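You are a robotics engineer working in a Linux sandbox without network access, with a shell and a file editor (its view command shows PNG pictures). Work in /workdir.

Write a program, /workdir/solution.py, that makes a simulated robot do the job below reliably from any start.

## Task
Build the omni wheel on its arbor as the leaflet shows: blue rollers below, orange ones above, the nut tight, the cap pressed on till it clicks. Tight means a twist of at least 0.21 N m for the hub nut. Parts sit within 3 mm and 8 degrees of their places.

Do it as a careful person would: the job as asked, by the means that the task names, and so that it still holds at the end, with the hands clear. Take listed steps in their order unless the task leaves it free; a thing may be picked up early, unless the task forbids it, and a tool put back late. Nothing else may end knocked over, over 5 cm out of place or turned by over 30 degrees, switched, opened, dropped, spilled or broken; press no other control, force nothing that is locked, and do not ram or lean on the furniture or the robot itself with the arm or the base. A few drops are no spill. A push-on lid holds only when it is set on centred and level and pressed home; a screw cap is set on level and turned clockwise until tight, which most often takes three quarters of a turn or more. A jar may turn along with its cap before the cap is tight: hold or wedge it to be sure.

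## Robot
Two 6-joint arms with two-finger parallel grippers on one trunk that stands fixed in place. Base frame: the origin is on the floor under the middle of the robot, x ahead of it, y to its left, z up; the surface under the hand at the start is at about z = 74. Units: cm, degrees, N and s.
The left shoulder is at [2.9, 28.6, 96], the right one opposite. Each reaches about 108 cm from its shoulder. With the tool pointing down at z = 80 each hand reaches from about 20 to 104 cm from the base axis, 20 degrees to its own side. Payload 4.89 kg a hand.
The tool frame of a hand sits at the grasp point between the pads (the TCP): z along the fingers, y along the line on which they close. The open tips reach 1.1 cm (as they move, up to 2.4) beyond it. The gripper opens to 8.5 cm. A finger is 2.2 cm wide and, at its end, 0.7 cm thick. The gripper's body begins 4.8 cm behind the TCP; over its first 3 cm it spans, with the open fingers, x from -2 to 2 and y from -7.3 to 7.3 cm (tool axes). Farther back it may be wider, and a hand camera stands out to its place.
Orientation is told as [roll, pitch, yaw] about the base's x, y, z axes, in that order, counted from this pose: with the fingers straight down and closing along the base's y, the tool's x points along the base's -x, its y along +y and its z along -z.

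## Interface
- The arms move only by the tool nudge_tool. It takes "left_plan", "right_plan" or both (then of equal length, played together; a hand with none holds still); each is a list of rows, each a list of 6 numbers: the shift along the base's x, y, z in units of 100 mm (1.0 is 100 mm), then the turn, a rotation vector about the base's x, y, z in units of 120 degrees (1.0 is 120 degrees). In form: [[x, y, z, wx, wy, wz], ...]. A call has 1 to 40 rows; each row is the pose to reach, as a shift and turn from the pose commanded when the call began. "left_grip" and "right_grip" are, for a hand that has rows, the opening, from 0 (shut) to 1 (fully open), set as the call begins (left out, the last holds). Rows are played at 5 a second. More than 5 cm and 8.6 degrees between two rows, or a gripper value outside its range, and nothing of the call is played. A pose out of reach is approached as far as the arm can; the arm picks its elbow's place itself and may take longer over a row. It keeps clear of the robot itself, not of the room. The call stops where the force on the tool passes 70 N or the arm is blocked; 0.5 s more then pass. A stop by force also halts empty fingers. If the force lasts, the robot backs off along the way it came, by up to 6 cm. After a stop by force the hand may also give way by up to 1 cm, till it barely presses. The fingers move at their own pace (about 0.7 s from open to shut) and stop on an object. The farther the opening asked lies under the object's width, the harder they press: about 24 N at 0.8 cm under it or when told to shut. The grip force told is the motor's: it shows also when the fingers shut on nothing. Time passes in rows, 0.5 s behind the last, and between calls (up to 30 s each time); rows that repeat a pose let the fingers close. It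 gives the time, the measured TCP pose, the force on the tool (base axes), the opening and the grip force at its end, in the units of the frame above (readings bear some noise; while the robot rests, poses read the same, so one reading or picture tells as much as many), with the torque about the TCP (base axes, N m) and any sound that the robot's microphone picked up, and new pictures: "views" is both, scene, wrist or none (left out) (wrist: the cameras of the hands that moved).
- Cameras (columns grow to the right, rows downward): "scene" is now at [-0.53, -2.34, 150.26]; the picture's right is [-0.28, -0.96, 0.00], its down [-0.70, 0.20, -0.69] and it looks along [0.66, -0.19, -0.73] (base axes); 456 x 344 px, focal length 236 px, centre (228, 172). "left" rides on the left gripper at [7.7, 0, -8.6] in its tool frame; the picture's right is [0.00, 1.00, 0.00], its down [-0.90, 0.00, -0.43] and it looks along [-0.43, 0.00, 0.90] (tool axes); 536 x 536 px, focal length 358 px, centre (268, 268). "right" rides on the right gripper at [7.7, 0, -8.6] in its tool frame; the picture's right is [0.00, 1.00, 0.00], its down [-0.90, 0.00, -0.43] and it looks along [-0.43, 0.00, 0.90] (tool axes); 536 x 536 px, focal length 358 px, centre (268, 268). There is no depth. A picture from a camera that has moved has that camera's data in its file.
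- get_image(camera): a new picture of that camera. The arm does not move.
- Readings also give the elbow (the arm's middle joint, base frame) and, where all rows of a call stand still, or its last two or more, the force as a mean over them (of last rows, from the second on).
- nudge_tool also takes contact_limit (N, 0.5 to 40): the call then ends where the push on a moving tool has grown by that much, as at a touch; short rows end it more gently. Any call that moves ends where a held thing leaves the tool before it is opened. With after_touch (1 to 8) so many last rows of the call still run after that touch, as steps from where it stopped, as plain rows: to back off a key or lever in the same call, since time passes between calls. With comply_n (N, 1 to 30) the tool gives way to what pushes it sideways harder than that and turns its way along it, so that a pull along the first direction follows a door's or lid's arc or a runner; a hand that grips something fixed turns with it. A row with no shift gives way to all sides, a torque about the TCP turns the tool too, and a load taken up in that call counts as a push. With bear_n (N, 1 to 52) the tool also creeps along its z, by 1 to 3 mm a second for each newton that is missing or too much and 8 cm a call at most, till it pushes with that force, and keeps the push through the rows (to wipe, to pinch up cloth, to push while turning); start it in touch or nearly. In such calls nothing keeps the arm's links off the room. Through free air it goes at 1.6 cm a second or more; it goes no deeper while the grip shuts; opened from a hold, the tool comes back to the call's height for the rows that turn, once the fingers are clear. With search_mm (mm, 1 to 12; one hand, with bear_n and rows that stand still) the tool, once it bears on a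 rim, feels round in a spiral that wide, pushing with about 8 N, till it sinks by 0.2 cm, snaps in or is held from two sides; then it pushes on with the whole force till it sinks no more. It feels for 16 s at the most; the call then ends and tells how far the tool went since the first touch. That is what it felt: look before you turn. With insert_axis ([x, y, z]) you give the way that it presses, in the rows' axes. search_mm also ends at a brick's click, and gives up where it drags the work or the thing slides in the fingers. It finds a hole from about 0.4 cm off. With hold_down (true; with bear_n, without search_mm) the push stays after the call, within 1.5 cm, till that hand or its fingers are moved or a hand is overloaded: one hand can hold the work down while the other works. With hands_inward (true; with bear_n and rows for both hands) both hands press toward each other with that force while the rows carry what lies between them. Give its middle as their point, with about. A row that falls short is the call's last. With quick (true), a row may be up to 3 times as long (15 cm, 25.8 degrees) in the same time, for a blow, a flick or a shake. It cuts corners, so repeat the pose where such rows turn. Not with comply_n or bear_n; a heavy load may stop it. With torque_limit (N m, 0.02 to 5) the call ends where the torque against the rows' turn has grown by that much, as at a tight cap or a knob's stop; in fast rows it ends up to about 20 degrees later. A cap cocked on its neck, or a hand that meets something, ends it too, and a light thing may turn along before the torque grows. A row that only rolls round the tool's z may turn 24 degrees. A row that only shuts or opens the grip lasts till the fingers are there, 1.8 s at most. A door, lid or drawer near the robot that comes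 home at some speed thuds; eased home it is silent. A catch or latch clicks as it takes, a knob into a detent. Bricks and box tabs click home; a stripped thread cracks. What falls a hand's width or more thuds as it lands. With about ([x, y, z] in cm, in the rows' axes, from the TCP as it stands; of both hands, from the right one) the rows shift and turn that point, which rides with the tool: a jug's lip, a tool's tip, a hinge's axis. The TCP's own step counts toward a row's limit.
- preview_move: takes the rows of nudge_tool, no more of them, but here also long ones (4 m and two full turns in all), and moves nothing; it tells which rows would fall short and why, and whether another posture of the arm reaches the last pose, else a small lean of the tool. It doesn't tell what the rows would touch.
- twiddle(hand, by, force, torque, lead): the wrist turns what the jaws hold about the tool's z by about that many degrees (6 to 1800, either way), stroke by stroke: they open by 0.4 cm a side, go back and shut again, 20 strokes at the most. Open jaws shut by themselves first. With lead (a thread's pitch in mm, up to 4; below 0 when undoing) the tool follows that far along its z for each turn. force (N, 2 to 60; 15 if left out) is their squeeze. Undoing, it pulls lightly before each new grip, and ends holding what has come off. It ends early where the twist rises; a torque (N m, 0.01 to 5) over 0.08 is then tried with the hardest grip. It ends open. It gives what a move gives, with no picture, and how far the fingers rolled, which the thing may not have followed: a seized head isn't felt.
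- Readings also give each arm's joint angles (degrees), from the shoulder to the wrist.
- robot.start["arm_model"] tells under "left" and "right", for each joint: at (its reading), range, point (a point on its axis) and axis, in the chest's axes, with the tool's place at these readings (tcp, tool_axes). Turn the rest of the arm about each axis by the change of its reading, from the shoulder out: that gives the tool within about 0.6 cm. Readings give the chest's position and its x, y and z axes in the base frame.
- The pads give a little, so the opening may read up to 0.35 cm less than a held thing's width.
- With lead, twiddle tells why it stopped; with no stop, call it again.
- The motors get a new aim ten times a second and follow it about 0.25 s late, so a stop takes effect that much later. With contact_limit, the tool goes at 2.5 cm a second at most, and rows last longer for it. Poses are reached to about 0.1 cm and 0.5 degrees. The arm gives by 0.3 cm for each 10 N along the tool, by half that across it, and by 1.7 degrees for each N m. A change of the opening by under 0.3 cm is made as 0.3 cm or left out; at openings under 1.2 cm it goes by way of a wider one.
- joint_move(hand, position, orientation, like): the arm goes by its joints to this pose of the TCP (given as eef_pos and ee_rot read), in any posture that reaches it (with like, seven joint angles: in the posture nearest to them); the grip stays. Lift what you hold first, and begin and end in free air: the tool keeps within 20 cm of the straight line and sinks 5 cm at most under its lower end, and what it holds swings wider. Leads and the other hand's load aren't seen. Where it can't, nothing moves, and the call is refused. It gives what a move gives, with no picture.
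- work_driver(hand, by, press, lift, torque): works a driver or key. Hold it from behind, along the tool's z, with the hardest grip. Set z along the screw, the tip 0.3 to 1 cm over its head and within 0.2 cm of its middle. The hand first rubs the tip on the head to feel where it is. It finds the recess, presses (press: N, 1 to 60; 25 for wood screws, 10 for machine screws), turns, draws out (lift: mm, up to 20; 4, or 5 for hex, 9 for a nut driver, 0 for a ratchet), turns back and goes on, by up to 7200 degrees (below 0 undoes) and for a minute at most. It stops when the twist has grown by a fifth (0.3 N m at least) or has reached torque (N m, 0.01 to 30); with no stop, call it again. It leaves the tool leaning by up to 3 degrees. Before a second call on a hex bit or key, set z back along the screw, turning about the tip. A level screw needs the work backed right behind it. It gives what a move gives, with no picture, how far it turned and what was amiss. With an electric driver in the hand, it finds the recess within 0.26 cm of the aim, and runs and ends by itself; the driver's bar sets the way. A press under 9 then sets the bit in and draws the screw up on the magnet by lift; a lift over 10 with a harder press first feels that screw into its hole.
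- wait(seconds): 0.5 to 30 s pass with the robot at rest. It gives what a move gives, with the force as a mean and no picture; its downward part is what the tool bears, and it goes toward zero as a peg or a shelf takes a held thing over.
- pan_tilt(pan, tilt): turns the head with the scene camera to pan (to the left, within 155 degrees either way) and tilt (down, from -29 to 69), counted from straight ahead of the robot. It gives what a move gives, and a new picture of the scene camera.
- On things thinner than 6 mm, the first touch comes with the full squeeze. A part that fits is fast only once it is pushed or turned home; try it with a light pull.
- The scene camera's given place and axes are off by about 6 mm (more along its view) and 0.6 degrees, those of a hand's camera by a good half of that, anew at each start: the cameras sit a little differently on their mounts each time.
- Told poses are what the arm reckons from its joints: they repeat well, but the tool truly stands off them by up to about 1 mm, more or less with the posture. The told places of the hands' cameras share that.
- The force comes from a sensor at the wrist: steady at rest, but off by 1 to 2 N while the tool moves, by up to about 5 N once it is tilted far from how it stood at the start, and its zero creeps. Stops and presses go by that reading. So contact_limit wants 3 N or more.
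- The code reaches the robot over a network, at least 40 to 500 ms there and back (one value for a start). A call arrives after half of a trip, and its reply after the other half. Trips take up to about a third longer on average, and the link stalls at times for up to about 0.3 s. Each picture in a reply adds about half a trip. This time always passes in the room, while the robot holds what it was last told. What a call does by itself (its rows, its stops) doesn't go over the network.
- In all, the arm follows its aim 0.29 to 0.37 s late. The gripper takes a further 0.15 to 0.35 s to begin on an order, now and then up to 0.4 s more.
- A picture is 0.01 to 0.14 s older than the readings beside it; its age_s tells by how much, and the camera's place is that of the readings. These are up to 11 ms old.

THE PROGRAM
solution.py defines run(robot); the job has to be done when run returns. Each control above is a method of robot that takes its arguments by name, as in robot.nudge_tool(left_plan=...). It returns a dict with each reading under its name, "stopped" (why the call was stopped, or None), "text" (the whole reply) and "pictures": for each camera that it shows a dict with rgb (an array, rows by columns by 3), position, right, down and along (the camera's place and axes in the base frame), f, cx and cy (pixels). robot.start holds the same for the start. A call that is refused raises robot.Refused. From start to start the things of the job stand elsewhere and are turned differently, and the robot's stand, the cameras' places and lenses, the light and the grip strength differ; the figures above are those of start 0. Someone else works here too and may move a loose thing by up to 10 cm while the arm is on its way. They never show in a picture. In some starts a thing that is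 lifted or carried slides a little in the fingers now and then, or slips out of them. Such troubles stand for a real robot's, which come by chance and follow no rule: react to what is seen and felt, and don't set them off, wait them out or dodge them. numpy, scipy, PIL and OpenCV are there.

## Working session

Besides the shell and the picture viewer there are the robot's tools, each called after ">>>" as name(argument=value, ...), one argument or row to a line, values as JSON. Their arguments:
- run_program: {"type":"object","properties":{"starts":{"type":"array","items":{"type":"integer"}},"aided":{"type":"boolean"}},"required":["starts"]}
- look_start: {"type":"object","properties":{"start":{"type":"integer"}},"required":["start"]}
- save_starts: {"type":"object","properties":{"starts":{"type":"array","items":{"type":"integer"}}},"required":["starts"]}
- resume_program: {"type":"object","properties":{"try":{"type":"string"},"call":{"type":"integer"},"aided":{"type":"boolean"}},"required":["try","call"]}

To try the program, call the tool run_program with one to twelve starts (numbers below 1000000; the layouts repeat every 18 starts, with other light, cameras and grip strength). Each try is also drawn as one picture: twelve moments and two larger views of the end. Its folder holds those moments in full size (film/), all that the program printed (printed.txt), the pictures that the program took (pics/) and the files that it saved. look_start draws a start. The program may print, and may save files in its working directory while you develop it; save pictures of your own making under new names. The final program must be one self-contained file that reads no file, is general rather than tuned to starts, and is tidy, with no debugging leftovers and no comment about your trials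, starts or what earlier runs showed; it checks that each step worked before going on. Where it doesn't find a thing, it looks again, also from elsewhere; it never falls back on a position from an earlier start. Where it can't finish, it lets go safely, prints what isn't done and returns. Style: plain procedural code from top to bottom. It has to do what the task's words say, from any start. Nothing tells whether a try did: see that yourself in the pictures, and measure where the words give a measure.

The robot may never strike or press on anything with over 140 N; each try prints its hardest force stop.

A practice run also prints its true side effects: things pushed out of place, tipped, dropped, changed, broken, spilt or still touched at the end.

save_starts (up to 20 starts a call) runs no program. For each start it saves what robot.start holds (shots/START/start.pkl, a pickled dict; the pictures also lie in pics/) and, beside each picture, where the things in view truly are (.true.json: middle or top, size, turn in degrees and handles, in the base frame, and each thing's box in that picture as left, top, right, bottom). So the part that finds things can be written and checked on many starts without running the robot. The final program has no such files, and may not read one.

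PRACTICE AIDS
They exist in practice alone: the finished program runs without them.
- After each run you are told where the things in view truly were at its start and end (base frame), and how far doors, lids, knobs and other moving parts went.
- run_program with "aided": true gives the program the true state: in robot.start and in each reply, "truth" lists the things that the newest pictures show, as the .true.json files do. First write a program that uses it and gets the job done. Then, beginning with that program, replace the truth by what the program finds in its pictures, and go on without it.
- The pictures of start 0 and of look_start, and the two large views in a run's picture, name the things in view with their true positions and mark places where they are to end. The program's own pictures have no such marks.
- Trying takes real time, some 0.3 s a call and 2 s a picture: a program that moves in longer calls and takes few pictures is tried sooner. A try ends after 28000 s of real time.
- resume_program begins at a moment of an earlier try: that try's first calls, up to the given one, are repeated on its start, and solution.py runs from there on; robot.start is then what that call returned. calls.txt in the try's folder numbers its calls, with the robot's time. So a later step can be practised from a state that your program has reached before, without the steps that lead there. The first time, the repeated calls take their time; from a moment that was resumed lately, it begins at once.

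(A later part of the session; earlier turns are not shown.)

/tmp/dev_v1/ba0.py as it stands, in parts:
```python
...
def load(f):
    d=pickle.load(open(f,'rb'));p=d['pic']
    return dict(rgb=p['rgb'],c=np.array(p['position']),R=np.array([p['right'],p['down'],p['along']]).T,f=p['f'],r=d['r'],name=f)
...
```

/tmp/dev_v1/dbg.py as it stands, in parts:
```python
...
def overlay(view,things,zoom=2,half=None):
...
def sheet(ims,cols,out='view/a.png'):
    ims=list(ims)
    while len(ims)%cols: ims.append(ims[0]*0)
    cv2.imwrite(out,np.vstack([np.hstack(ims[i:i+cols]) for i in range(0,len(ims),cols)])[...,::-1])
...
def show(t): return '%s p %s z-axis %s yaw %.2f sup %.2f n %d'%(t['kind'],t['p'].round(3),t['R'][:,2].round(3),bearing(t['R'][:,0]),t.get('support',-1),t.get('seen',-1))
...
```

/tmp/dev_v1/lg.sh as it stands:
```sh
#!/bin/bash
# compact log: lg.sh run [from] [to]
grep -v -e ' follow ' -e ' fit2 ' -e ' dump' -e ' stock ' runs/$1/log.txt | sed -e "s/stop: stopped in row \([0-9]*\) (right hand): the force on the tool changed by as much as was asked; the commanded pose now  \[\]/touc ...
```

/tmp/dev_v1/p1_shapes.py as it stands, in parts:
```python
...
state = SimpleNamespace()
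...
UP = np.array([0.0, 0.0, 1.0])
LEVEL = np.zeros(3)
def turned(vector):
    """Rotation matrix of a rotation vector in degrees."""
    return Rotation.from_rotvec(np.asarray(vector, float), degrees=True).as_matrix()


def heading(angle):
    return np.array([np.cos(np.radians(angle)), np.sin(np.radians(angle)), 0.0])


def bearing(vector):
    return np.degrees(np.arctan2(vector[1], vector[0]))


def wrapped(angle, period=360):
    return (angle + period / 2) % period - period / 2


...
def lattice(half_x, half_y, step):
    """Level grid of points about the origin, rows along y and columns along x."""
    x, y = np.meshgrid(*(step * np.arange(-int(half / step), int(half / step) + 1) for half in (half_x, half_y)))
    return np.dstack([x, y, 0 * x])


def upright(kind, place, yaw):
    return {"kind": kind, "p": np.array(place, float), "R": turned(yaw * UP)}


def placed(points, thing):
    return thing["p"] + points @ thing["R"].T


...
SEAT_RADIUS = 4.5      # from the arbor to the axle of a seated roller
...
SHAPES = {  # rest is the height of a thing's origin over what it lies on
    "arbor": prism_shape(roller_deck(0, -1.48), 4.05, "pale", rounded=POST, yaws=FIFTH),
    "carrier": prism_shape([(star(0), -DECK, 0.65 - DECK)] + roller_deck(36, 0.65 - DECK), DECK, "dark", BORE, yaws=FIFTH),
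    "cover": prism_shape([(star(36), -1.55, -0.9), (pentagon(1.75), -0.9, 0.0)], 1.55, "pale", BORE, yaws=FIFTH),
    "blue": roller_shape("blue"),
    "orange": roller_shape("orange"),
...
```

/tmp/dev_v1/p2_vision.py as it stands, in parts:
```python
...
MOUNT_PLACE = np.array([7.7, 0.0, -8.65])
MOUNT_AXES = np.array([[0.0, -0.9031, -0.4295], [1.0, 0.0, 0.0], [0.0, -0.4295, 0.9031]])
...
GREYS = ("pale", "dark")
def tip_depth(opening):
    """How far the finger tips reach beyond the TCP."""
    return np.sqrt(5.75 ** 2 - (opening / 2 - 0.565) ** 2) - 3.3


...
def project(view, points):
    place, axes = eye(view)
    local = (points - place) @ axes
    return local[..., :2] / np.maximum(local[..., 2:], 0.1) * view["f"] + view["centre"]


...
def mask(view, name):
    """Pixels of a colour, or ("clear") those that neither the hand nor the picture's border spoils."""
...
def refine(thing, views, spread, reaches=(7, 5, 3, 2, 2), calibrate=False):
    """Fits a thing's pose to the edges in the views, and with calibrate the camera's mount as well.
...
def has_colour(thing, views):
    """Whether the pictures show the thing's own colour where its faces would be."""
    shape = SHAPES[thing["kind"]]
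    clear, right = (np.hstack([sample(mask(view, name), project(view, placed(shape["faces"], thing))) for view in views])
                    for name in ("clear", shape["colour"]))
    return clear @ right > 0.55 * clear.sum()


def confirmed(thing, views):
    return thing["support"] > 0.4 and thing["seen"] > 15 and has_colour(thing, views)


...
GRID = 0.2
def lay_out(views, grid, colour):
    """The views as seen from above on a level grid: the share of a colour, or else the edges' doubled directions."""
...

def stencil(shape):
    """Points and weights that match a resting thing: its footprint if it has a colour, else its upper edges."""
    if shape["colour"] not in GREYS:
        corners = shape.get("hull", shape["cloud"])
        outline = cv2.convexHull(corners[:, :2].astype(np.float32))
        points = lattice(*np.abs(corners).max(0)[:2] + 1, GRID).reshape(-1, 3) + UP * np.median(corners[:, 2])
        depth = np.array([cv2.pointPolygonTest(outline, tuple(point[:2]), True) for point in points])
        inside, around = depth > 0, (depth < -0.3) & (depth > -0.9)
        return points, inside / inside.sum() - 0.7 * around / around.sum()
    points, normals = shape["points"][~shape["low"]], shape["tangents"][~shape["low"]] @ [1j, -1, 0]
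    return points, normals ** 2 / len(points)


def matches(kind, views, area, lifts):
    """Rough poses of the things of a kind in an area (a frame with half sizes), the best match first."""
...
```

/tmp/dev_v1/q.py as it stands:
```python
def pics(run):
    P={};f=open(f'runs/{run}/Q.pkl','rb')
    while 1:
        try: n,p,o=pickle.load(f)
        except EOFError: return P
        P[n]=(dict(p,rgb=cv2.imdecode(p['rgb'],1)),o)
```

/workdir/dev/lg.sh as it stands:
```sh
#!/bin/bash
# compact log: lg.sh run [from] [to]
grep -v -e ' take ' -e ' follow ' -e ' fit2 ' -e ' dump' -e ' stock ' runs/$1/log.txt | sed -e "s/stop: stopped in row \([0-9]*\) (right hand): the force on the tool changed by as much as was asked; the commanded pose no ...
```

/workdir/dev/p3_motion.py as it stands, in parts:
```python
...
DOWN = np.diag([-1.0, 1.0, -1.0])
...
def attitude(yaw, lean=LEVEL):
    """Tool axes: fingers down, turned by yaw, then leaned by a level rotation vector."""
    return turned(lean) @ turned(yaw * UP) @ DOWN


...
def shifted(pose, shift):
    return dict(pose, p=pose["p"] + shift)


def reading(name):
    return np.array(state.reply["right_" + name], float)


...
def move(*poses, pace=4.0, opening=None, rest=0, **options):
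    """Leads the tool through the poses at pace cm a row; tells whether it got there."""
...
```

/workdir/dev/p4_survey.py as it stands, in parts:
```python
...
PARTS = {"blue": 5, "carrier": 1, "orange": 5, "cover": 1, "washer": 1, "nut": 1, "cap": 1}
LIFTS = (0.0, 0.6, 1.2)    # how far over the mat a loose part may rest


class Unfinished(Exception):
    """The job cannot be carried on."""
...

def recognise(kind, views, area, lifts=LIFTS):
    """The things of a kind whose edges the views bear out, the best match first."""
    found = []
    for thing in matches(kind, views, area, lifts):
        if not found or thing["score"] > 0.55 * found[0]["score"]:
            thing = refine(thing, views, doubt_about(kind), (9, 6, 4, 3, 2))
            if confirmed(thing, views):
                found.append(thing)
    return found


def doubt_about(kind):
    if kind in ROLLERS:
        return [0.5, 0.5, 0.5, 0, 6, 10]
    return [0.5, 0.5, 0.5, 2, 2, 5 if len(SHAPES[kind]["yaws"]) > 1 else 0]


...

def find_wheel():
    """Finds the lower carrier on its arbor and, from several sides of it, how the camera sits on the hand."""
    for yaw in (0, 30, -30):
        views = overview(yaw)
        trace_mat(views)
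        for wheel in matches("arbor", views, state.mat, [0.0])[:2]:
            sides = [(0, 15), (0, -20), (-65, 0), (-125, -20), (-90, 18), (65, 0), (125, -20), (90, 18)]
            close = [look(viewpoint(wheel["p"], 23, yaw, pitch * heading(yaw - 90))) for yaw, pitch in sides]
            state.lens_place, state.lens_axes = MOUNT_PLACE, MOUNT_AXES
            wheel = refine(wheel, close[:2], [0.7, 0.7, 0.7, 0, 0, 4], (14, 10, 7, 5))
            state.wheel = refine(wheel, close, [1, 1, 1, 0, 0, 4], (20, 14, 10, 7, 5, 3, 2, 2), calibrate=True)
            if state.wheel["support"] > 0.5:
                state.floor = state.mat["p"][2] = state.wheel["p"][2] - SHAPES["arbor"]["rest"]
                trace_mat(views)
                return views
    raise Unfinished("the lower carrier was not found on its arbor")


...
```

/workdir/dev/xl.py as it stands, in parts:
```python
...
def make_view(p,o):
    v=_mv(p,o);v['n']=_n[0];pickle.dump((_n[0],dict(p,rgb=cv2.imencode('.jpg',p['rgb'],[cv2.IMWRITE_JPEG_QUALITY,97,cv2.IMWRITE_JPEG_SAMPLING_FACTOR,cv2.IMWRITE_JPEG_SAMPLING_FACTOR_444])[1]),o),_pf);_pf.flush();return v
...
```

View /workdir/view/a.png

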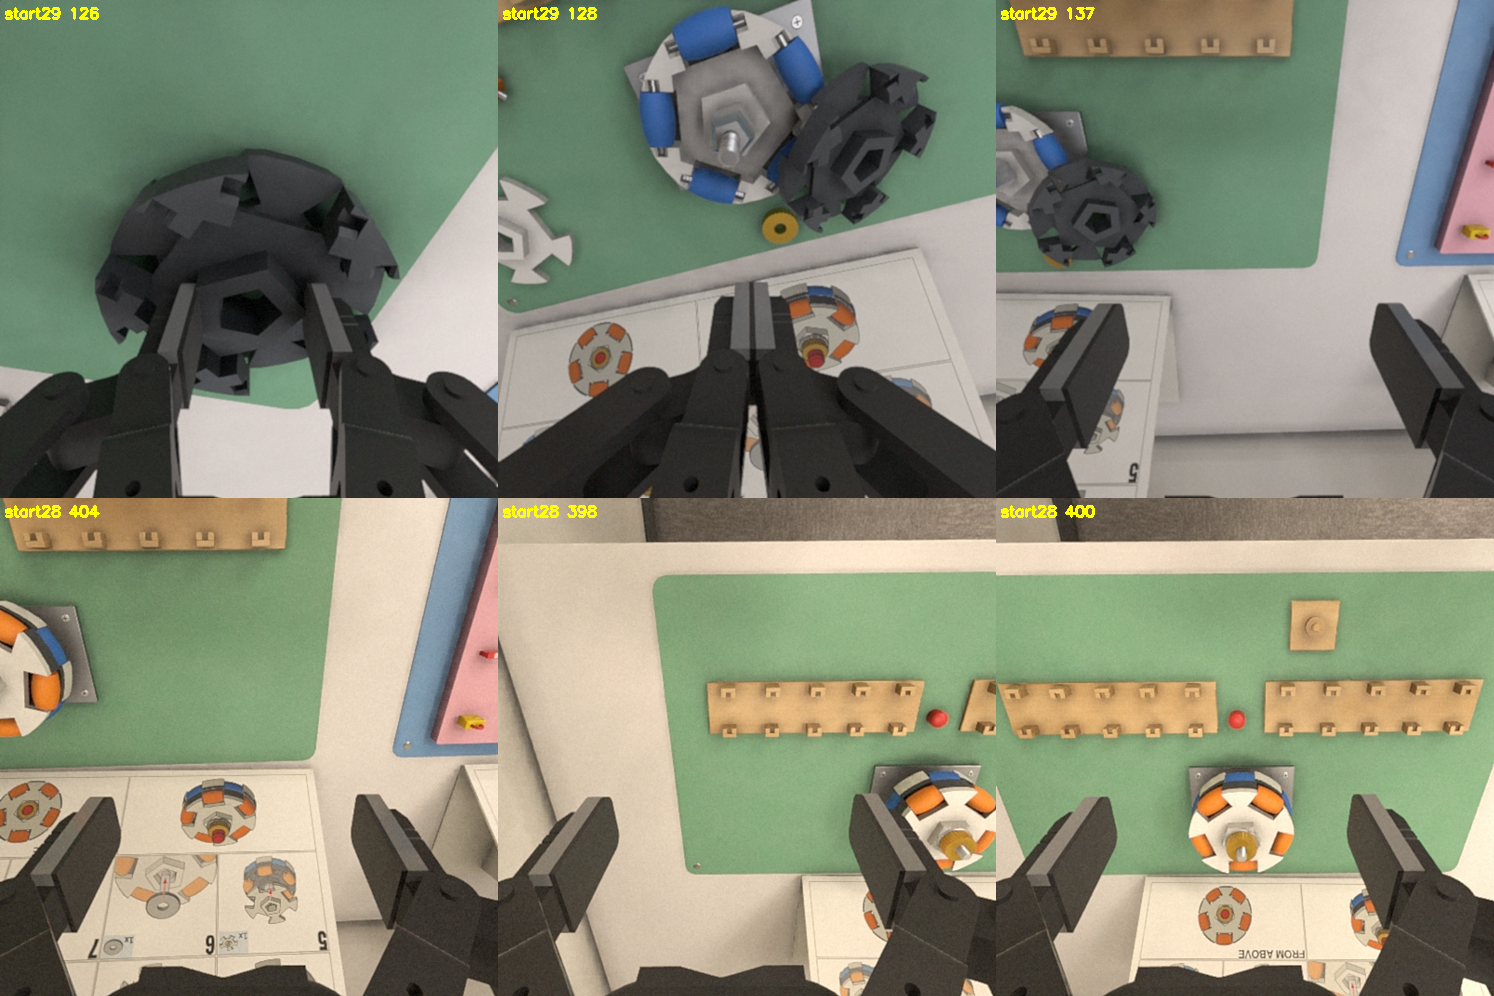

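```bash
cd /workdir; export W=165; dev/lg.sh 015_start28 345 365 | grep -v -e outline -e "joints allow"; echo; awk '{n=substr($2,2)+0; if(n>=226&&n<=385)print}' runs/015_start31/log.txt | grep -v -e "joints allow" -e contact_lim -e dump -e outline -e ' follow' | tr -s ' ' | cut -c1-165; for d in runs/015*; do awk '/ take /{k=$4} / height /{if(k!="blue"&&k!="orange")printf "%s %s%s%s%s; ",substr(k,1,3),$4,$6,$7,$8}' $d/log.txt | cut -c1-200; echo; done
```

```text
1559 #352 grasp True [80.82 -5.63 76.43] yaw -75 lean [0. 0.] o4.8 m0.15 c0.23 open 3.16 held washer [-0. -0.07 2.26] ax [0.001 0.006 -1. ] yaw 105.0 s0.78 n69
1569 #354 carry cover [80.5 -14.47 81.76] ax [-0.001 0.001 1. ] yaw 36.2 s0.94 n325 d [-0.011 0.033 0.003] 1.44
1586 #356 touch18 F [-0.1, -0.4, 1.5] T [0.06, 0.0, -0.01] o 3.16
1586 #356 height -0.09 lat [-0.04 0.01]
1606 #364 SEATED washer [80.58 -14.38 82.01] ax [0.005 0.023 1. ] yaw 36.2 s0.62 n252 [0.12 0.02 -0.04]

 706 #226 SEATED cover [ 80.56 -14.45 81.62] ax [-0.002 -0. 1. ] yaw 36.7 s0.85 n1070 [ 0.06 -0.04 -0.01]
 706 #226 take washer [60.97 -7.47 75.38] ax [-0.014 0.006 1. ] yaw 0.2 s0.79 n161 | [60.95 -7.45 77.29] yaw 0 lean [-0. -1.] o4.8 m0.50 c0.00
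 713 #230 fit2 washer [61.08 -7.45 75.22] ax [-0.002 0.002 1. ] yaw 0.2 s0.91 n157 settled False
 721 #234 grasp True [61.09 -7.45 77.14] yaw 0 lean [-0. -0.] o4.8 m0.46 c0.00 open 3.4 held washer [-0.08 0.01 1.94] ax [-0.004 0.001 -1. ] yaw 180.0 s0.75 n73
 729 #236 carry cover [ 80.52 -14.48 81.63] ax [-0.002 -0. 1. ] yaw 36.7 s0.91 n335 d [-0.045 -0.034 0.003] -0.0
 748 #238 height 0.28 lat [-0.01 0.01]
 891 #239 * nudge_tool {'bear_n': 10, 'search_mm': 4, 'insert_axis': [0, 0, -1]} stop: None [] F [4.2, 2.2, 7.5] T [0.04, -0.3, 0.02] o 3.4
 891 #239 height 0.31 lat [-0.03 -0.09]
 910 #241 height 0.33 lat [-0.06 -0.07]
 958 #242 * nudge_tool {'bear_n': 10, 'search_mm': 4, 'insert_axis': [0, 0, -1]} stop: stopped in row 5 (right hand): it sank and bears again, or is held from two si
 958 #242 height 0.37 lat [ 0.32 -0.1 ]
 967 #244 height 0.37 lat [ 0.32 -0.1 ]
1029 #245 * nudge_tool {'bear_n': 10, 'search_mm': 4, 'insert_axis': [0, 0, -1]} stop: stopped in row 5 (right hand): it sank and bears again, or is held from two si
1029 #245 height 0.34 lat [-0.01 -0.25]
1047 #247 height 0.33 lat [ 0.02 -0.2 ]
1075 #252 LAY DOWN
1075 #252 take washer [77.61 0.63 74.23] ax [0. 0. 1.] yaw 0.0 s0.75 n73 | [77.61 0.63 76.31] yaw 0 lean [-0. 0.] o4.8 m0.18 c0.20
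1086 #256 fit2 washer [77.74 0.38 74.03] ax [-0.014 -0.004 1. ] yaw 0.0 s0.92 n156 settled True
1086 #256 UNCONFIRMED washer [77.64 0.4 74.23] ax [0. 0. 1.] yaw 0.0 s0.88 n84 False
1111 #269 stock wa[77.6 0.5 74.2] ca[ 71.7 -15.6 75.2]
1111 #269 take washer [77.61 0.48 74.25] ax [-0.003 0.014 1. ] yaw 0.2 s0.57 n327 | [77.61 0.51 76.33] yaw -75 lean [-1. -0.] o4.8 m0.15 c0.23
1122 #273 fit2 washer [77.74 0.37 74.03] ax [-0.009 0.019 1. ] yaw 0.2 s0.93 n155 settled True
1134 #277 grasp True [77.73 0.44 76.31] yaw -30 lean [0. 0.] o4.8 m0.17 c0.21 open 3.17 held washer [0.02 0.01 2.33] ax [-0.006 0.011 -1. ] yaw 147.0 s0.81 n68
1142 #279 carry cover [ 80.51 -14.49 81.63] ax [-0.002 -0. 1. ] yaw 37.0 s0.90 n332 d [-0.05 -0.041 0.002] 0.31
1159 #281 height -0.04 lat [-0.04 0. ]
1185 #289 SEATED washer [ 80.64 -14.51 81.79] ax [-0.006 0.025 1. ] yaw 37.0 s0.65 n253 [ 0.09 -0.1 -0.14]
1208 #302 stock ca[ 71.7 -15.6 75.3]
1231 #315 stock nu[ 87.8 -16.6 74.9] ca[ 71.6 -15.6 75.3]
1231 #315 take nut [ 87.82 -16.59 74.86] ax [0.006 0.004 1. ] yaw 0.2 s0.56 n342 | [ 88.06 -16.72 76.41] yaw -30 lean [5. 9.] o4.4 m0.07 c0.22
1241 #319 fit2 nut [ 88.03 -16.69 74.78] ax [-0.034 -0.002 0.999] yaw 0.2 s0.97 n144 settled True
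1259 #325 grasp False [ 88.27 -16.64 76.48] yaw 0 lean [-0. 10.] o4.4 m0.13 c0.21 open 4.36 held None
1283 #338 stock 
1305 #351 stock nu[ 87.8 -16.5 74.9] ca[ 71.6 -15.6 75.3]
1305 #351 take nut [ 87.85 -16.52 74.87] ax [0.004 0.012 1. ] yaw 0.2 s0.56 n330 | [ 88.09 -16.64 76.42] yaw -30 lean [4. 9.] o4.4 m0.05 c0.22
1314 #355 fit2 nut [ 88.03 -16.59 74.75] ax [-0.035 0.004 0.999] yaw 0.2 s0.95 n144 settled True
1322 #359 grasp True [ 88.23 -16.68 76.48] yaw -30 lean [5. 9.] o4.4 m0.12 c0.22 open 2.97 held nut [0.04 0.03 1.78] ax [ 0.165 0.001 -0.986] yaw 146.4 s0.41 n68
1339 #363 LAY DOWN
1339 #363 take nut [ 86.7 -27.84 74.93] ax [-0. 0. 1.] yaw 33.3 s0.41 n68 | [ 86.7 -27.84 76.51] yaw 3 lean [-0. -0.] o4.4 m0.50 c0.00
1348 #367 fit2 nut [ 86.81 -27.82 74.83] ax [-0.007 0.009 1. ] yaw 33.3 s1.00 n156 settled True
1356 #371 grasp True [ 86.76 -27.82 76.51] yaw 3 lean [0. 0.] o4.4 m0.50 c0.00 open 2.97 held nut [0.03 0. 1.66] ax [-0.002 0.01 -1. ] yaw 146.8 s0.96 n69
1360 #373 carry cover [ 80.54 -14.49 81.63] ax [-0.002 -0. 1. ] yaw 36.9 s0.75 n338 d [-0.022 -0.041 0.002] 0.25
1369 #375 height 0.83 lat [-0.08 0.05]
1543 #376 * twiddle {'hand': 'right', 'by': 1800, 'force': 15, 'torque': 0.3, 'lead': 1.5} stop: None [] F [-1.2, -0.8, -0.8] T [0.1, -0.19, -0.01] o 4.52
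1543 #376 ['fingers rolled: 1040.0', 'strokes: 7']
1721 #380 * twiddle {'hand': 'right', 'by': 1800, 'force': 15, 'torque': 0.3, 'lead': 1.5} stop: None [] F [-1.3, -0.6, -0.5] T [0.07, -0.2, 0.0] o 4.46
1721 #380 ['fingers rolled: 900.0', 'strokes: 6']
1829 #384 * twiddle {'hand': 'right', 'by': 1800, 'force': 15, 'torque': 0.3, 'lead': 1.5} stop: the twist at the wrist rose to the torque asked for [] F [-1.2, -0.9
1829 #384 ['fingers rolled: 256.0', 'strokes: 4', 'stopped: the twist at the wrist rose to the torque asked for']
car -0.01[0.030.02]; cov -0.03[-0.0.02]; was 0.06[0.040.04]; nut 1.82[0.040.03]; nut 0.77[-0.10.47]; nut 0.76[-0.080.46]; cap 0.10[0.02-0.02]; 

car -0.02[-0.05-0.04]; cov -0.04[-0.020.]; was 0.00[-0.06-0.02]; nut 0.85[-0.06-0.04]; cap 0.08[-0.05-0.03]; 

car -0.07[0.010.01]; cov -0.01[-0.020.04]; was 0.06[0.030.07]; nut 0.83[0.010.08]; cap 0.13[0.010.1]; 

car -0.01[0.1-0.01]; cov 0.01[0.030.]; was 0.05[0.060.02]; nut 0.89[0.040.]; cap 0.11[0.07-0.05]; 

car -0.06[-0.-0.02]; cov -0.05[-0.09-0.07]; was 1.96[-0.09-0.01]; was 0.19[-0.1-0.16]; was 0.22[-0.17-0.11]; was 0.17[-0.12-0.15]; was 0.20[-0.11-0.13]; was 0.19[0.09-0.21]; was 0.19[0.07-0.2; was -0.


car -0.06[-0.05-0.07]; cov -0.03[-0.05-0.03]; was 1.98[0.02-0.04]; was 0.10[-0.01-0.06]; was 0.13[0.01-0.04]; nut 0.83[-0.03-0.1]; cap 0.09[0.01-0.09]; 

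car -0.09[0.010.03]; cov -0.06[-0.03-0.]; was 0.28[-0.010.01]; was 0.31[-0.03-0.09]; was 0.33[-0.06-0.07]; was 0.37[0.32-0.1; was 0.37[0.32-0.1; was 0.34[-0.01-0.25]; was 0.33[0.02-0.2; was -0.04[-0.0

car -0.05[0.01-0.01]; cov 0.60[-0.03-0.01]; cov 0.02[-0.26-0.1]; cov 0.01[-0.23-0.09]; was 0.08[-0.030.01]; nut 0.88[-0.010.]; cap 0.13[-0.030.01]; 

car -0.02[0.050.]; cov -0.01[0.040.03]; was 0.12[0.06-0.01]; nut 0.86[0.070.]; cap 0.10[0.06-0.02]; 

car -0.03[0.010.05]; cov -0.01[0.030.02]; was 0.07[0.040.07]; nut 0.83[-0.0.07]; cap 0.07[-0.060.03]; 

car 0.01[0.06-0.01]; cov -0.03[0.050.]; was 0.04[0.11-0.03]; nut 0.85[0.02-0.01]; 
```

```bash
cd /workdir; cat > dev/o.py <<'E'
import time,glob,sys
for f in ('p1_shapes','p2_vision','p3_motion','p4_survey','p5_handle','p6_build','xc','q'): exec(open(f'dev/{f}.py').read())
def st(run,n):
    ns=[int(f.split('_')[-1][:-4]) for f in glob.glob(f'runs/{run}/state_*.pkl')];m=max(k for k in ns if k<=n)
    vars(state).update(pickle.load(open(f'runs/{run}/state_{m}.pkl','rb')))
def V(run,a,b):
    P=pics(run);return [make_view(*P[k]) for k in sorted(P) if a<=k<=b]
E
cat > dev/t18.py <<'E'
exec(open('dev/o.py').read())
st('015_start28',396);views=V('015_start28',397,408);print(len(views))
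bench = dict(shifted(state.mat, -state.mat["R"][:, 0]), half=state.mat["half"] + [3.5, 14])
ims=[]
for t in matches('cap',views,bench,LIFTS):
    r=refine(t,views,doubt_about('cap'),(9,6,4,3,2));print(show(t));print(show(r),has_colour(r,views))
t=upright('cap',[70.2,-14.9,75.55],0)
for v in views[:3]:
    u=project(v,t['p']).astype(int);print(v['hsv'][u[1],u[0]],v['hsv'][u[1]-4,u[0]]);ims.append(overlay(v,[t],6,25))
    m=dict(v,rgb=np.dstack([mask(v,'red')*255]*3));ims.append(overlay(m,[t],6,25))
sheet(ims,6)
E
python3 dev/t18.py; grep stock runs/015_start28/log.txt | head -2 | cut -c1-400
```

```text
6
cap p [ 70.156 -15.159  75.405] x [ 1.    -0.004  0.   ] z [0. 0. 1.] yaw -0.2 sup -1.00 n -1 sc 0.68
cap p [ 70.208 -14.882  75.478] x [ 0.998 -0.007 -0.056] z [0.056 0.01  0.998] yaw -0.4 sup 0.38 n 137 sc 0.68 True
[4.95  0.752 0.933] [5.245 0.732 0.939]
[5.01  0.746 0.939] [5.568 0.733 0.93 ]
[4.377 0.818 0.837] [4.942 0.778 0.869]
  92 #30 stock bl[61.6 -0.2 74.9] bl[74.3 11.1 74.7] bl[68.1 11.9 74.8] bl[68.2  0.6 75.6] ca[84.5  5.2 76. ] or[ 60.8 -29.5  75. ] or[ 63.1 -12.6  75.3] or[ 74.8 -26.3  75.2] or[ 89.7 -38.5  75.1] co[ 79.1 -38.1  75.7] wa[60.8 -7.4 75.6] nu[ 80.  -27.2  75.1] ca[ 70.1 -14.9  75.4]
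 360 #111 stock bl[74.3 -1.6 75.1] ca[84.5  5.1 76. ] or[ 59.3 -23.1  75.2] or[ 89.5 -38.5  75.1] or[ 63.1 -12.7  75.3] or[ 74.8 -26.3  75.2] or[ 60.6 -29.7  74.9] co[ 79.  -38.2  75.6] wa[60.9 -7.5 75.7] nu[ 80.  -27.3  75. ]
```

```bash
cd /workdir; grep -h ' wheel arbor' runs/01[45]*/log.txt | tr -s ' ' | awk '{print}' | sed 's/.*arbor //; s/ax \[[^]]*\]//' | cut -c1-100; python3 - <<'E'
def sub(path,a,b):
    s=open(path).read();assert s.count(a)==1,(path,a,s.count(a));open(path,'w').write(s.replace(a,b))
p='dev/p2_vision.py'
sub(p,'''def confirmed(thing, views):
    return thing["support"] > 0.4 and thing["seen"] > 15 and has_colour(thing, views)
''','''def confirmed(thing, views, support=0.4):
    return thing["seen"] > 15 and (thing["support"] > 0.8 or thing["support"] > support and has_colour(thing, views))
''')
s=open(p).read()
i=s.index('def stencil')
s=s[:i]+'''def stencil(shape, axes):
    """Points and weights that match a thing with the given axes: its footprint if it has a colour, else its upper edges."""
    if shape["colour"] in GREYS:
        normals = shape["tangents"][~shape["low"]] @ axes.T @ [1j, -1, 0]
        return shape["points"][~shape["low"]] @ axes.T, normals ** 2 / len(normals)
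    corners = shape.get("hull", shape["cloud"]) @ axes.T
    outline = cv2.convexHull(corners[:, :2].astype(np.float32))
    points = lattice(*np.abs(corners).max(0)[:2] + 1, GRID).reshape(-1, 3) + UP * np.median(corners[:, 2])
    depth = np.array([cv2.pointPolygonTest(outline, tuple(point[:2]), True) for point in points])
    inside, around = depth > 0, (depth < -0.3) & (depth > -0.9)
    return points, inside / inside.sum() - 0.7 * around / around.sum()


def matches(kind, views, area, lifts, leans=(LEVEL,)):
    """Rough poses of the things of a kind in an area (a frame with half sizes), the best match first."""
    shape, fields, poses = SHAPES[kind], {}, []
    by_edges, radius = shape["colour"] in GREYS, np.linalg.norm(shape["cloud"][:, :2], axis=1).max()
    size = int(radius / GRID) + 7
    grid = placed(lattice(*np.add(area["half"], size * GRID), GRID), area) * [1, 1, 0]
    best, which = np.zeros(grid.shape[:2]), np.zeros(grid.shape[:2], int)
    for lean, yaw in product(leans, shape["yaws"]):
        axes, tilt = turned(lean) @ turned(yaw * UP), np.radians(np.linalg.norm(lean))
        points, weights = stencil(shape, axes)
        cells, levels = np.clip(np.round(points[:, :2] / GRID).astype(int) + size, 0, 2 * size), np.round(points[:, 2] / 0.8)
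        for lift in lifts:
            height, score = state.floor + lift + shape["rest"] * np.cos(tilt) + radius * np.sin(tilt), -0.01 * lift
            for level in set(levels):
                layer = round((height + points[levels == level, 2].mean()) / GRID)
                if layer not in fields:
                    fields[layer] = lay_out(views, grid + layer * GRID * UP, shape["colour"])
                kernel = np.zeros((2 * size + 1,) * 2, complex)
                np.add.at(kernel, tuple(cells[levels == level].T[::-1]), weights[levels == level])
                score += sum(cv2.filter2D(field, -1, part) for field, part in zip(fields[layer], (kernel.real, kernel.imag)) if part.any())
            which[score > best], best = len(poses), np.maximum(best, score)
            poses.append((height, area["R"] @ axes))
    best, which, grid = (array[size:-size, size:-size] for array in (best, which, grid))
    found = []
    while len(found) < 8 and best.max() > (0.1 if by_edges else 0.3):
        at = np.unravel_index(best.argmax(), best.shape)
        height, axes = poses[which[at]]
        found.append({"kind": kind, "p": grid[at] + height * UP, "R": axes, "score": best[at]})
        best[np.linalg.norm(grid - grid[at], axis=2) < 0.75 * radius + 0.7] = 0
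    return [thing for thing in found if has_colour(thing, views)]
'''
open(p,'w').write(s)

p='dev/p4_survey.py'
sub(p,'''def recognise(kind, views, area, lifts=LIFTS):
    """The things of a kind whose edges the views bear out, the best match first."""
    found = []
    for thing in matches(kind, views, area, lifts):
        if not found or thing["score"] > 0.55 * found[0]["score"]:
            thing = refine(thing, views, doubt_about(kind), (9, 6, 4, 3, 2))
            if confirmed(thing, views):
''','''def recognise(kind, views, area, lifts=LIFTS, leans=(LEVEL,)):
    """The things of a kind that the views bear out, the best match first."""
    found = []
    for thing in matches(kind, views, area, lifts, leans):
        if not found or thing["score"] > 0.55 * found[0]["score"]:
            thing = refine(thing, views, doubt_about(kind), (9, 6, 4, 3, 2))
            if confirmed(thing, views, 0.4 if SHAPES[kind]["colour"] in GREYS else 0.15):
''')
sub(p,'''def find_wheel():''','''def feel_height(wheel):
    """The height of the lower carrier's top, felt with the shut finger tips on one of its lobes."""
    yaw, heights = wrapped(bearing(wheel["R"][:, 0]), 72), []
    pose = {"p": wheel["p"] - SEAT_RADIUS * heading(yaw) + tip_depth(0) * UP, "R": attitude(yaw)}
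    move(shifted(pose, 9 * UP), opening=0)
    for _ in range(2):
        move(shifted(pose, UP), pace=2.0, rest=1)
        if not move(shifted(pose, -UP), pace=0.12, contact_limit=3):
            heights.append(reading("eef_pos")[2] - tip_depth(0) + GIVE)
    move(shifted(pose, 9 * UP), pace=2.0)
    return min(heights, default=wheel["p"][2])


def find_wheel():''')
sub(p,'''            state.wheel = refine(wheel, close, [1, 1, 1, 0, 0, 4], (20, 14, 10, 7, 5, 3, 2, 2), calibrate=True)
            if state.wheel["support"] > 0.5:
''','''            wheel = refine(wheel, close, [1, 1, 1, 0, 0, 4], (20, 14, 10, 7, 5, 3, 2, 2), calibrate=True)
            if wheel["support"] > 0.5:
                rise = UP * (feel_height(wheel) - wheel["p"][2])
                state.lens_place = state.lens_place + DOWN @ rise
                state.wheel = refine(shifted(wheel, rise), close, [0.3, 0.3, 0, 0, 0, 1], (5, 3, 2, 2), calibrate=True)
''')
sub(p,'''LIFTS = (0.0, 0.6, 1.2)    # how far over the mat a loose part may rest
''','''LIFTS = (0.0, 0.6, 1.2)    # how far over the mat a loose part may rest
LEANS = [tilt * heading(way) for tilt, step in ((12, 60), (23, 36), (34, 30)) for way in range(0, 360, step)]
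GIVE = 0.04                # how far the arm yields at a light touch
''')
E
cat > dev/t19.py <<'E'
exec(open('dev/o.py').read())
st('015_start29',125);ims=[]
bench = dict(shifted(state.mat, -state.mat["R"][:, 0]), half=state.mat["half"] + [3.5, 7])
for a,b in ((129,141),(142,154),(155,167)):
    views=V('015_start29',a,b);t0=time.time()
    M=matches('carrier',views,bench,[0.0],LEANS);print(len(views),time.time()-t0)
    for t in M[:2]:
        r=refine(t,views,[.5,.5,.5,8,8,5],(9,6,4,3,2));print(show(t));print('   ',show(r),has_colour(r,views))
        if t is M[0]: ims+=[overlay(views[k],[x],3,60) for k in (3,4) for x in (t,r)]
sheet(ims,4)
E
python3 dev/t19.py
```

```text
[ 80.6 -24.45 78.38]  yaw 36.2 s0.85 n3825 lens [-0.3 -0.08 -0.19]
[ 80.46 -19.58 78.32]  yaw 35.8 s0.80 n3827 lens [-0.38 0.13 0.59]
[ 80.44 -14.47 78.26]  yaw 36.0 s0.83 n3855 lens [ 0.17 -0.28 -0.04]
[ 80.44 -14.55 78.25]  yaw 35.9 s0.79 n3841 lens [-0.02 -0.27 -0.26]
[ 80.53 -24.4 78.26]  yaw 36.2 s0.84 n3843 lens [-0.05 0.18 -0.06]
[ 80.45 -14.45 78.26]  yaw 36.0 s0.84 n3857 lens [ 0.1 -0.06 0.4 ]
[ 80.52 -19.43 78.37]  yaw 36.2 s0.78 n3828 lens [-0.36 0.19 -0.07]
[ 70.42 -14.44 78.24]  yaw 36.0 s0.77 n3865 lens [ 0.31 0.11 -0.2 ]
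[ 80.5 -14.53 78.29]  yaw 35.7 s0.87 n3850 lens [ 0.2 -0.01 -0.02]
[ 80.52 -24.43 78.26]  yaw 35.9 s0.81 n3867 lens [ 0.24 0.12 -0.07]
[ 80.54 -14.54 78.26]  yaw 36.2 s0.82 n3836 lens [-0.03 -0.17 0.36]
[ 75.41 -14.43 78.29]  yaw 36.2 s0.85 n3843 lens [-0.13 0.45 0.28]
[ 80.49 -14.54 78.11]  yaw 35.2 s0.68 n3840 lens [-0.26 0.61 0.09]
[ 80.47 -14.46 78.31]  yaw 35.9 s0.79 n3824 lens [-0.39 -0.15 0.46]
[ 80.56 -19.51 78.34]  yaw 35.7 s0.82 n3825 lens [-0.32 0.11 0.35]
[ 80.49 -14.46 77.98]  yaw 36.6 s0.68 n3835 lens [-0.4 -0.23 0.28]
[ 70.51 -19.55 78.24]  yaw 35.8 s0.82 n3834 lens [ 0.1 0.28 -0.16]
[ 70.47 -24.48 78.25]  yaw 35.8 s0.85 n3831 lens [-0.11 -0.07 0.02]
[ 70.52 -14.61 78.35]  yaw 35.9 s0.82 n3838 lens [-0.03 -0.01 -0.23]
[ 75.41 -19.45 78.29]  yaw 35.9 s0.86 n3842 lens [ 0.06 -0.12 -0.05]
6 34.623244285583496
carrier p [84.797 -7.038 78.995] x [ 0.921  0.109 -0.374] z [0.28  0.484 0.829] yaw 6.7 sup -1.00 n -1 sc 0.16
    carrier p [84.901 -7.146 78.748] x [ 0.948  0.126 -0.291] z [0.196 0.489 0.85 ] yaw 7.5 sup 0.79 n 2342 sc 0.16 True
6 32.92029356956482
carrier p [84.797 -7.238 78.995] x [ 0.921  0.109 -0.374] z [0.28  0.484 0.829] yaw 6.7 sup -1.00 n -1 sc 0.13
    carrier p [84.915 -7.128 78.739] x [ 0.949  0.126 -0.291] z [0.195 0.491 0.849] yaw 7.5 sup 0.76 n 3080 sc 0.13 True
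6 32.35937428474426
carrier p [84.797 -7.038 78.995] x [ 0.921  0.109 -0.374] z [0.28  0.484 0.829] yaw 6.7 sup -1.00 n -1 sc 0.17
    carrier p [84.898 -7.143 78.75 ] x [ 0.949  0.127 -0.289] z [0.194 0.487 0.851] yaw 7.6 sup 0.81 n 2297 sc 0.17 True
```

```bash
cd /workdir; cat > dev/t20.py <<'E'
exec(open('dev/o.py').read())
ims=[]
for run in ('015_start31','015_start28','015_start29'):
    st(run,31);close=V(run,14,30);w=state.wheel;print(run,len(close),close[0]['f'],show(w),Rotation.from_matrix(state.lens_axes@MOUNT_AXES.T).as_rotvec(degrees=True).round(2))
    print('  per view',[round(float(refine(w,[v],[0]*6,(2,))['support']),2) for v in close])
    if run!='015_start29': ims+=[overlay(close[k],[w],2.2,110) for k in (0,3,6)]
    for it in range(3):
        w=refine(w,close,[1,1,1,0,0,4],(7,5,3,2,2),calibrate=True);print('  again',w['p'].round(2),round(w['support'],2),(state.lens_place-MOUNT_PLACE).round(2))
    keep=state.lens_place,state.lens_axes
    for sc in (0.98,0.99,1.01,1.02):
        state.lens_place,state.lens_axes=keep
        u=refine(w,[dict(v,f=v['f']*sc,masks={}) for v in close],[1,1,1,0,0,4],(7,5,3,2,2),calibrate=True);print('  f',sc,u['p'].round(2),round(u['support'],2))
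sheet(ims,3)
E
python3 dev/t20.py
```

```text
015_start31 9 358.1 arbor p [ 80.489 -14.462  77.981] x [0.803 0.596 0.   ] z [-0. -0.  1.] yaw 36.6 sup 0.68 n 3835 sc 0.24 [ 0.24 -0.09 -0.22]
  per view [0.26, 0.76, 0.77, 0.81, 0.29, 0.77, 0.79, 0.32, 0.79]Traceback (most recent call last):
  File "/workdir/dev/t20.py", line 6, in <module>
    if run!='015_start29': ims+=[overlay(close[k],[w],2.2,110) for k in (0,3,6)]
                                 ~~~~~~~^^^^^^^^^^^^^^^^^^^^^^
  File "<string>", line 11, in overlay
TypeError: slice indices must be integers or None or have an __index__ method
```

View /workdir/view/a.png

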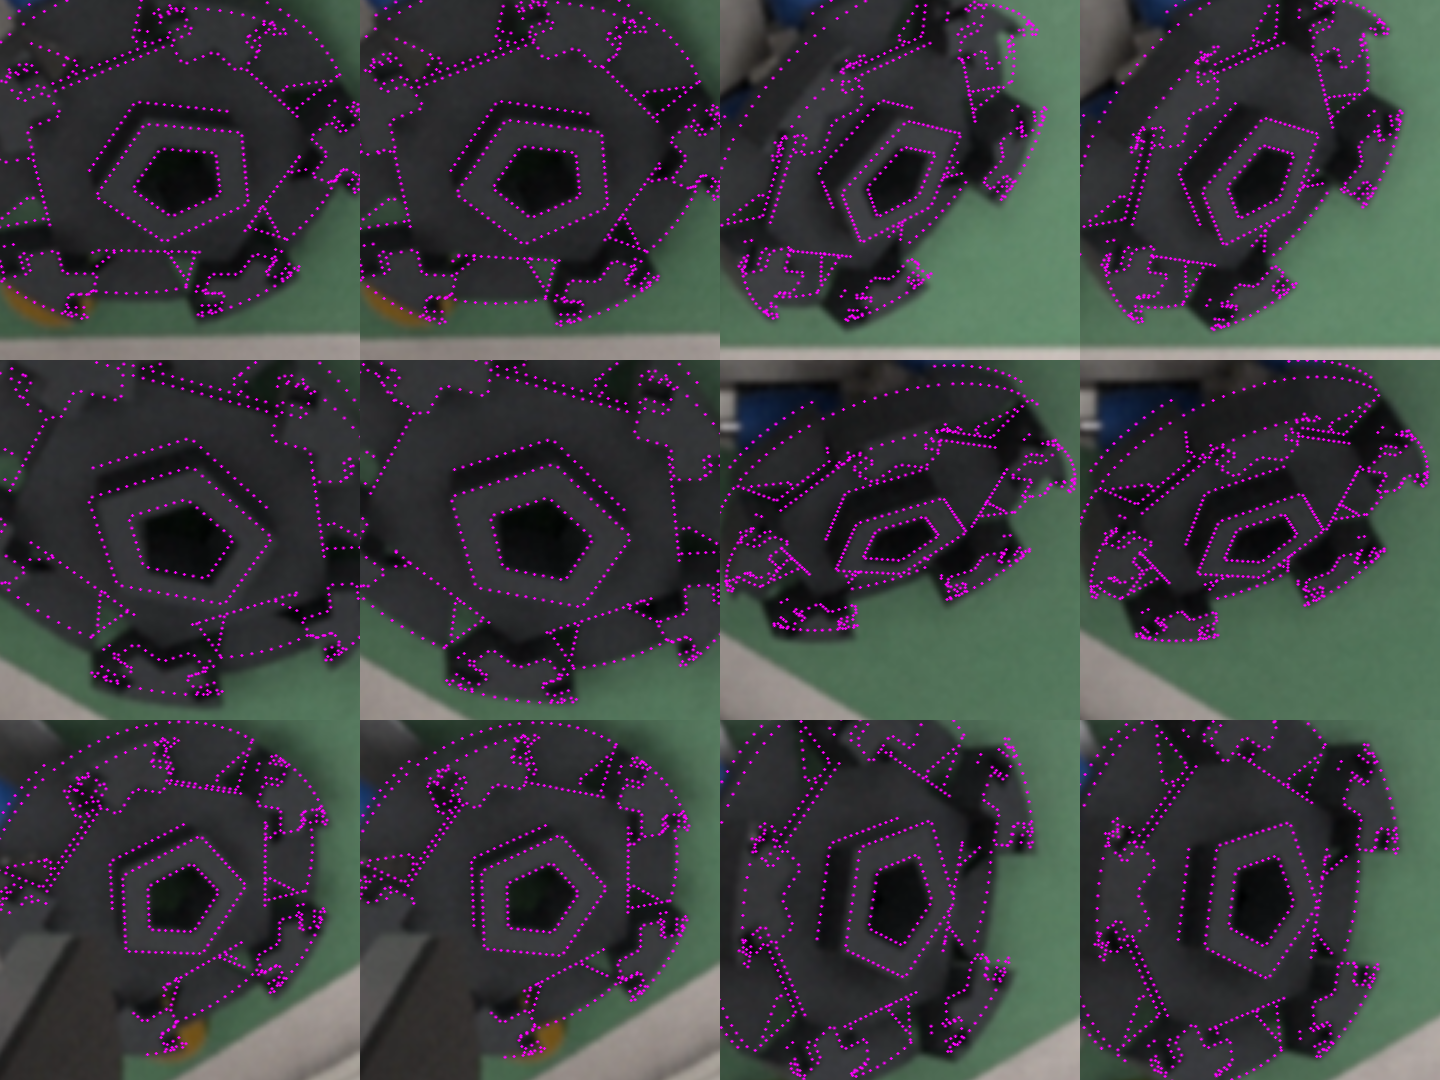

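```bash
cd /workdir; cat > dev/t20.py <<'E'
exec(open('dev/o.py').read())
cv2.setNumThreads(1)
for run in sorted(glob.glob('runs/01[45]_*'))[int(sys.argv[1])::2]:
    run=run[5:];st(run,31);old=state.wheel;A=V(run,0,30);views,close=A[:6],A[6:14];state.built=[]
    state.lens_place, state.lens_axes = MOUNT_PLACE, MOUNT_AXES;state.floor=74.2
    w=matches("arbor", views, state.mat, [0.0])[0]
    # order: (0,15),(0,-20),(-65,0),(-125,-20),(-90,18),(65,0),(125,-20),(90,18)
    yaws=[0,0,-65,-125,-90,65,125,90]
    w = refine(w, close[:2], [0.7, 0.7, 0.7, 0, 0, 4], (14, 10, 7, 5))
    for limit in (65,90,125):
        w=refine(w,[v for v,y in zip(close,yaws) if abs(y)<=limit],[1,1,1,0,0,4],(20,14,10,7,5,3,2) if limit==65 else (10,7,5,3,2),calibrate=True)
    out='%s old %s %.2f new %s %.2f min %.2f'%(run,old['p'].round(2),old['support'],w['p'].round(2),w['support'],min(refine(w,[v],[0]*6,(2,))['support'] for v in close))
    rise=UP*(78.25-w['p'][2]);state.lens_place=state.lens_place+DOWN@rise
    w=refine(shifted(w,rise),close,[0.3, 0.3, 0, 0, 0, 1], (5, 3, 2, 2), calibrate=True)
    print(out,'fixed',w['p'].round(2),'%.2f'%w['support'],(state.lens_place-MOUNT_PLACE).round(2),flush=True)
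E
python3 dev/t20.py 0 > /tmp/a0 & python3 dev/t20.py 1 > /tmp/a1; wait; cat /tmp/a0 /tmp/a1 | tr -s ' '
```

```text
014_start1 old [ 80.6 -24.45 78.38] 0.85 new [ 80.6 -24.45 78.38] 0.85 min 0.83 fixed [ 80.6 -24.45 78.25] 0.85 [-0.29 -0.07 -0.06]
014_start13 old [ 80.44 -14.47 78.26] 0.83 new [ 80.44 -14.47 78.26] 0.83 min 0.81 fixed [ 80.44 -14.47 78.25] 0.83 [ 0.17 -0.28 -0.02]
014_start3 old [ 80.53 -24.4 78.26] 0.84 new [ 80.53 -24.4 78.26] 0.84 min 0.81 fixed [ 80.53 -24.4 78.25] 0.84 [-0.05 0.19 -0.05]
014_start8 old [ 80.52 -19.43 78.37] 0.78 new [ 80.52 -19.43 78.37] 0.78 min 0.75 fixed [ 80.53 -19.43 78.25] 0.77 [-0.36 0.2 0.05]
015_start18 old [ 80.5 -14.53 78.29] 0.87 new [ 80.5 -14.53 78.29] 0.87 min 0.85 fixed [ 80.5 -14.53 78.25] 0.87 [0.2 0. 0.02]
015_start24 old [ 80.54 -14.54 78.26] 0.82 new [ 80.54 -14.54 78.26] 0.82 min 0.80 fixed [ 80.54 -14.54 78.25] 0.82 [-0.03 -0.17 0.37]
015_start28 old [ 80.49 -14.54 78.11] 0.68 new [ 80.51 -14.47 78.29] 0.81 min 0.79 fixed [ 80.51 -14.47 78.25] 0.81 [-0.31 0.48 -0.06]
015_start30 old [ 80.56 -19.51 78.34] 0.82 new [ 80.56 -19.51 78.34] 0.82 min 0.79 fixed [ 80.56 -19.51 78.25] 0.82 [-0.32 0.12 0.44]
015_start32 old [ 70.51 -19.55 78.24] 0.82 new [ 70.51 -19.54 78.24] 0.82 min 0.78 fixed [ 70.51 -19.55 78.25] 0.82 [ 0.1 0.3 -0.17]
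015_start34 old [ 70.52 -14.61 78.35] 0.82 new [ 70.52 -14.61 78.35] 0.82 min 0.80 fixed [ 70.53 -14.61 78.25] 0.82 [-0.01 -0.01 -0.13]
014_start12 old [ 80.46 -19.58 78.32] 0.80 new [ 80.46 -19.58 78.32] 0.80 min 0.77 fixed [ 80.47 -19.58 78.25] 0.80 [-0.37 0.13 0.66]
014_start2 old [ 80.44 -14.55 78.25] 0.79 new [ 80.44 -14.55 78.25] 0.79 min 0.77 fixed [ 80.44 -14.55 78.25] 0.79 [-0.02 -0.27 -0.26]
014_start4 old [ 80.45 -14.45 78.26] 0.84 new [ 80.45 -14.45 78.26] 0.84 min 0.82 fixed [ 80.45 -14.45 78.25] 0.84 [ 0.11 -0.07 0.41]
014_start9 old [ 70.42 -14.44 78.24] 0.77 new [ 70.42 -14.44 78.24] 0.77 min 0.72 fixed [ 70.42 -14.44 78.25] 0.77 [ 0.31 0.09 -0.21]
015_start23 old [ 80.52 -24.43 78.26] 0.81 new [ 80.52 -24.43 78.26] 0.81 min 0.77 fixed [ 80.52 -24.43 78.25] 0.81 [ 0.24 0.14 -0.07]
015_start25 old [ 75.41 -14.43 78.29] 0.85 new [ 75.41 -14.43 78.29] 0.85 min 0.82 fixed [ 75.42 -14.43 78.25] 0.85 [-0.12 0.45 0.32]
015_start29 old [ 80.47 -14.46 78.31] 0.79 new [ 80.47 -14.46 78.31] 0.79 min 0.76 fixed [ 80.48 -14.46 78.25] 0.79 [-0.38 -0.15 0.53]
015_start31 old [ 80.49 -14.46 77.98] 0.68 new [ 80.54 -14.49 78.27] 0.79 min 0.74 fixed [ 80.54 -14.49 78.25] 0.79 [-0.48 -0.16 -0.01]
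015_start33 old [ 70.47 -24.48 78.25] 0.85 new [ 70.47 -24.48 78.25] 0.86 min 0.84 fixed [ 70.48 -24.48 78.25] 0.85 [-0.11 -0.06 0.03]
015_start35 old [ 75.41 -19.45 78.29] 0.86 new [ 75.41 -19.45 78.29] 0.86 min 0.84 fixed [ 75.41 -19.45 78.25] 0.86 [ 0.07 -0.11 -0.01]
```

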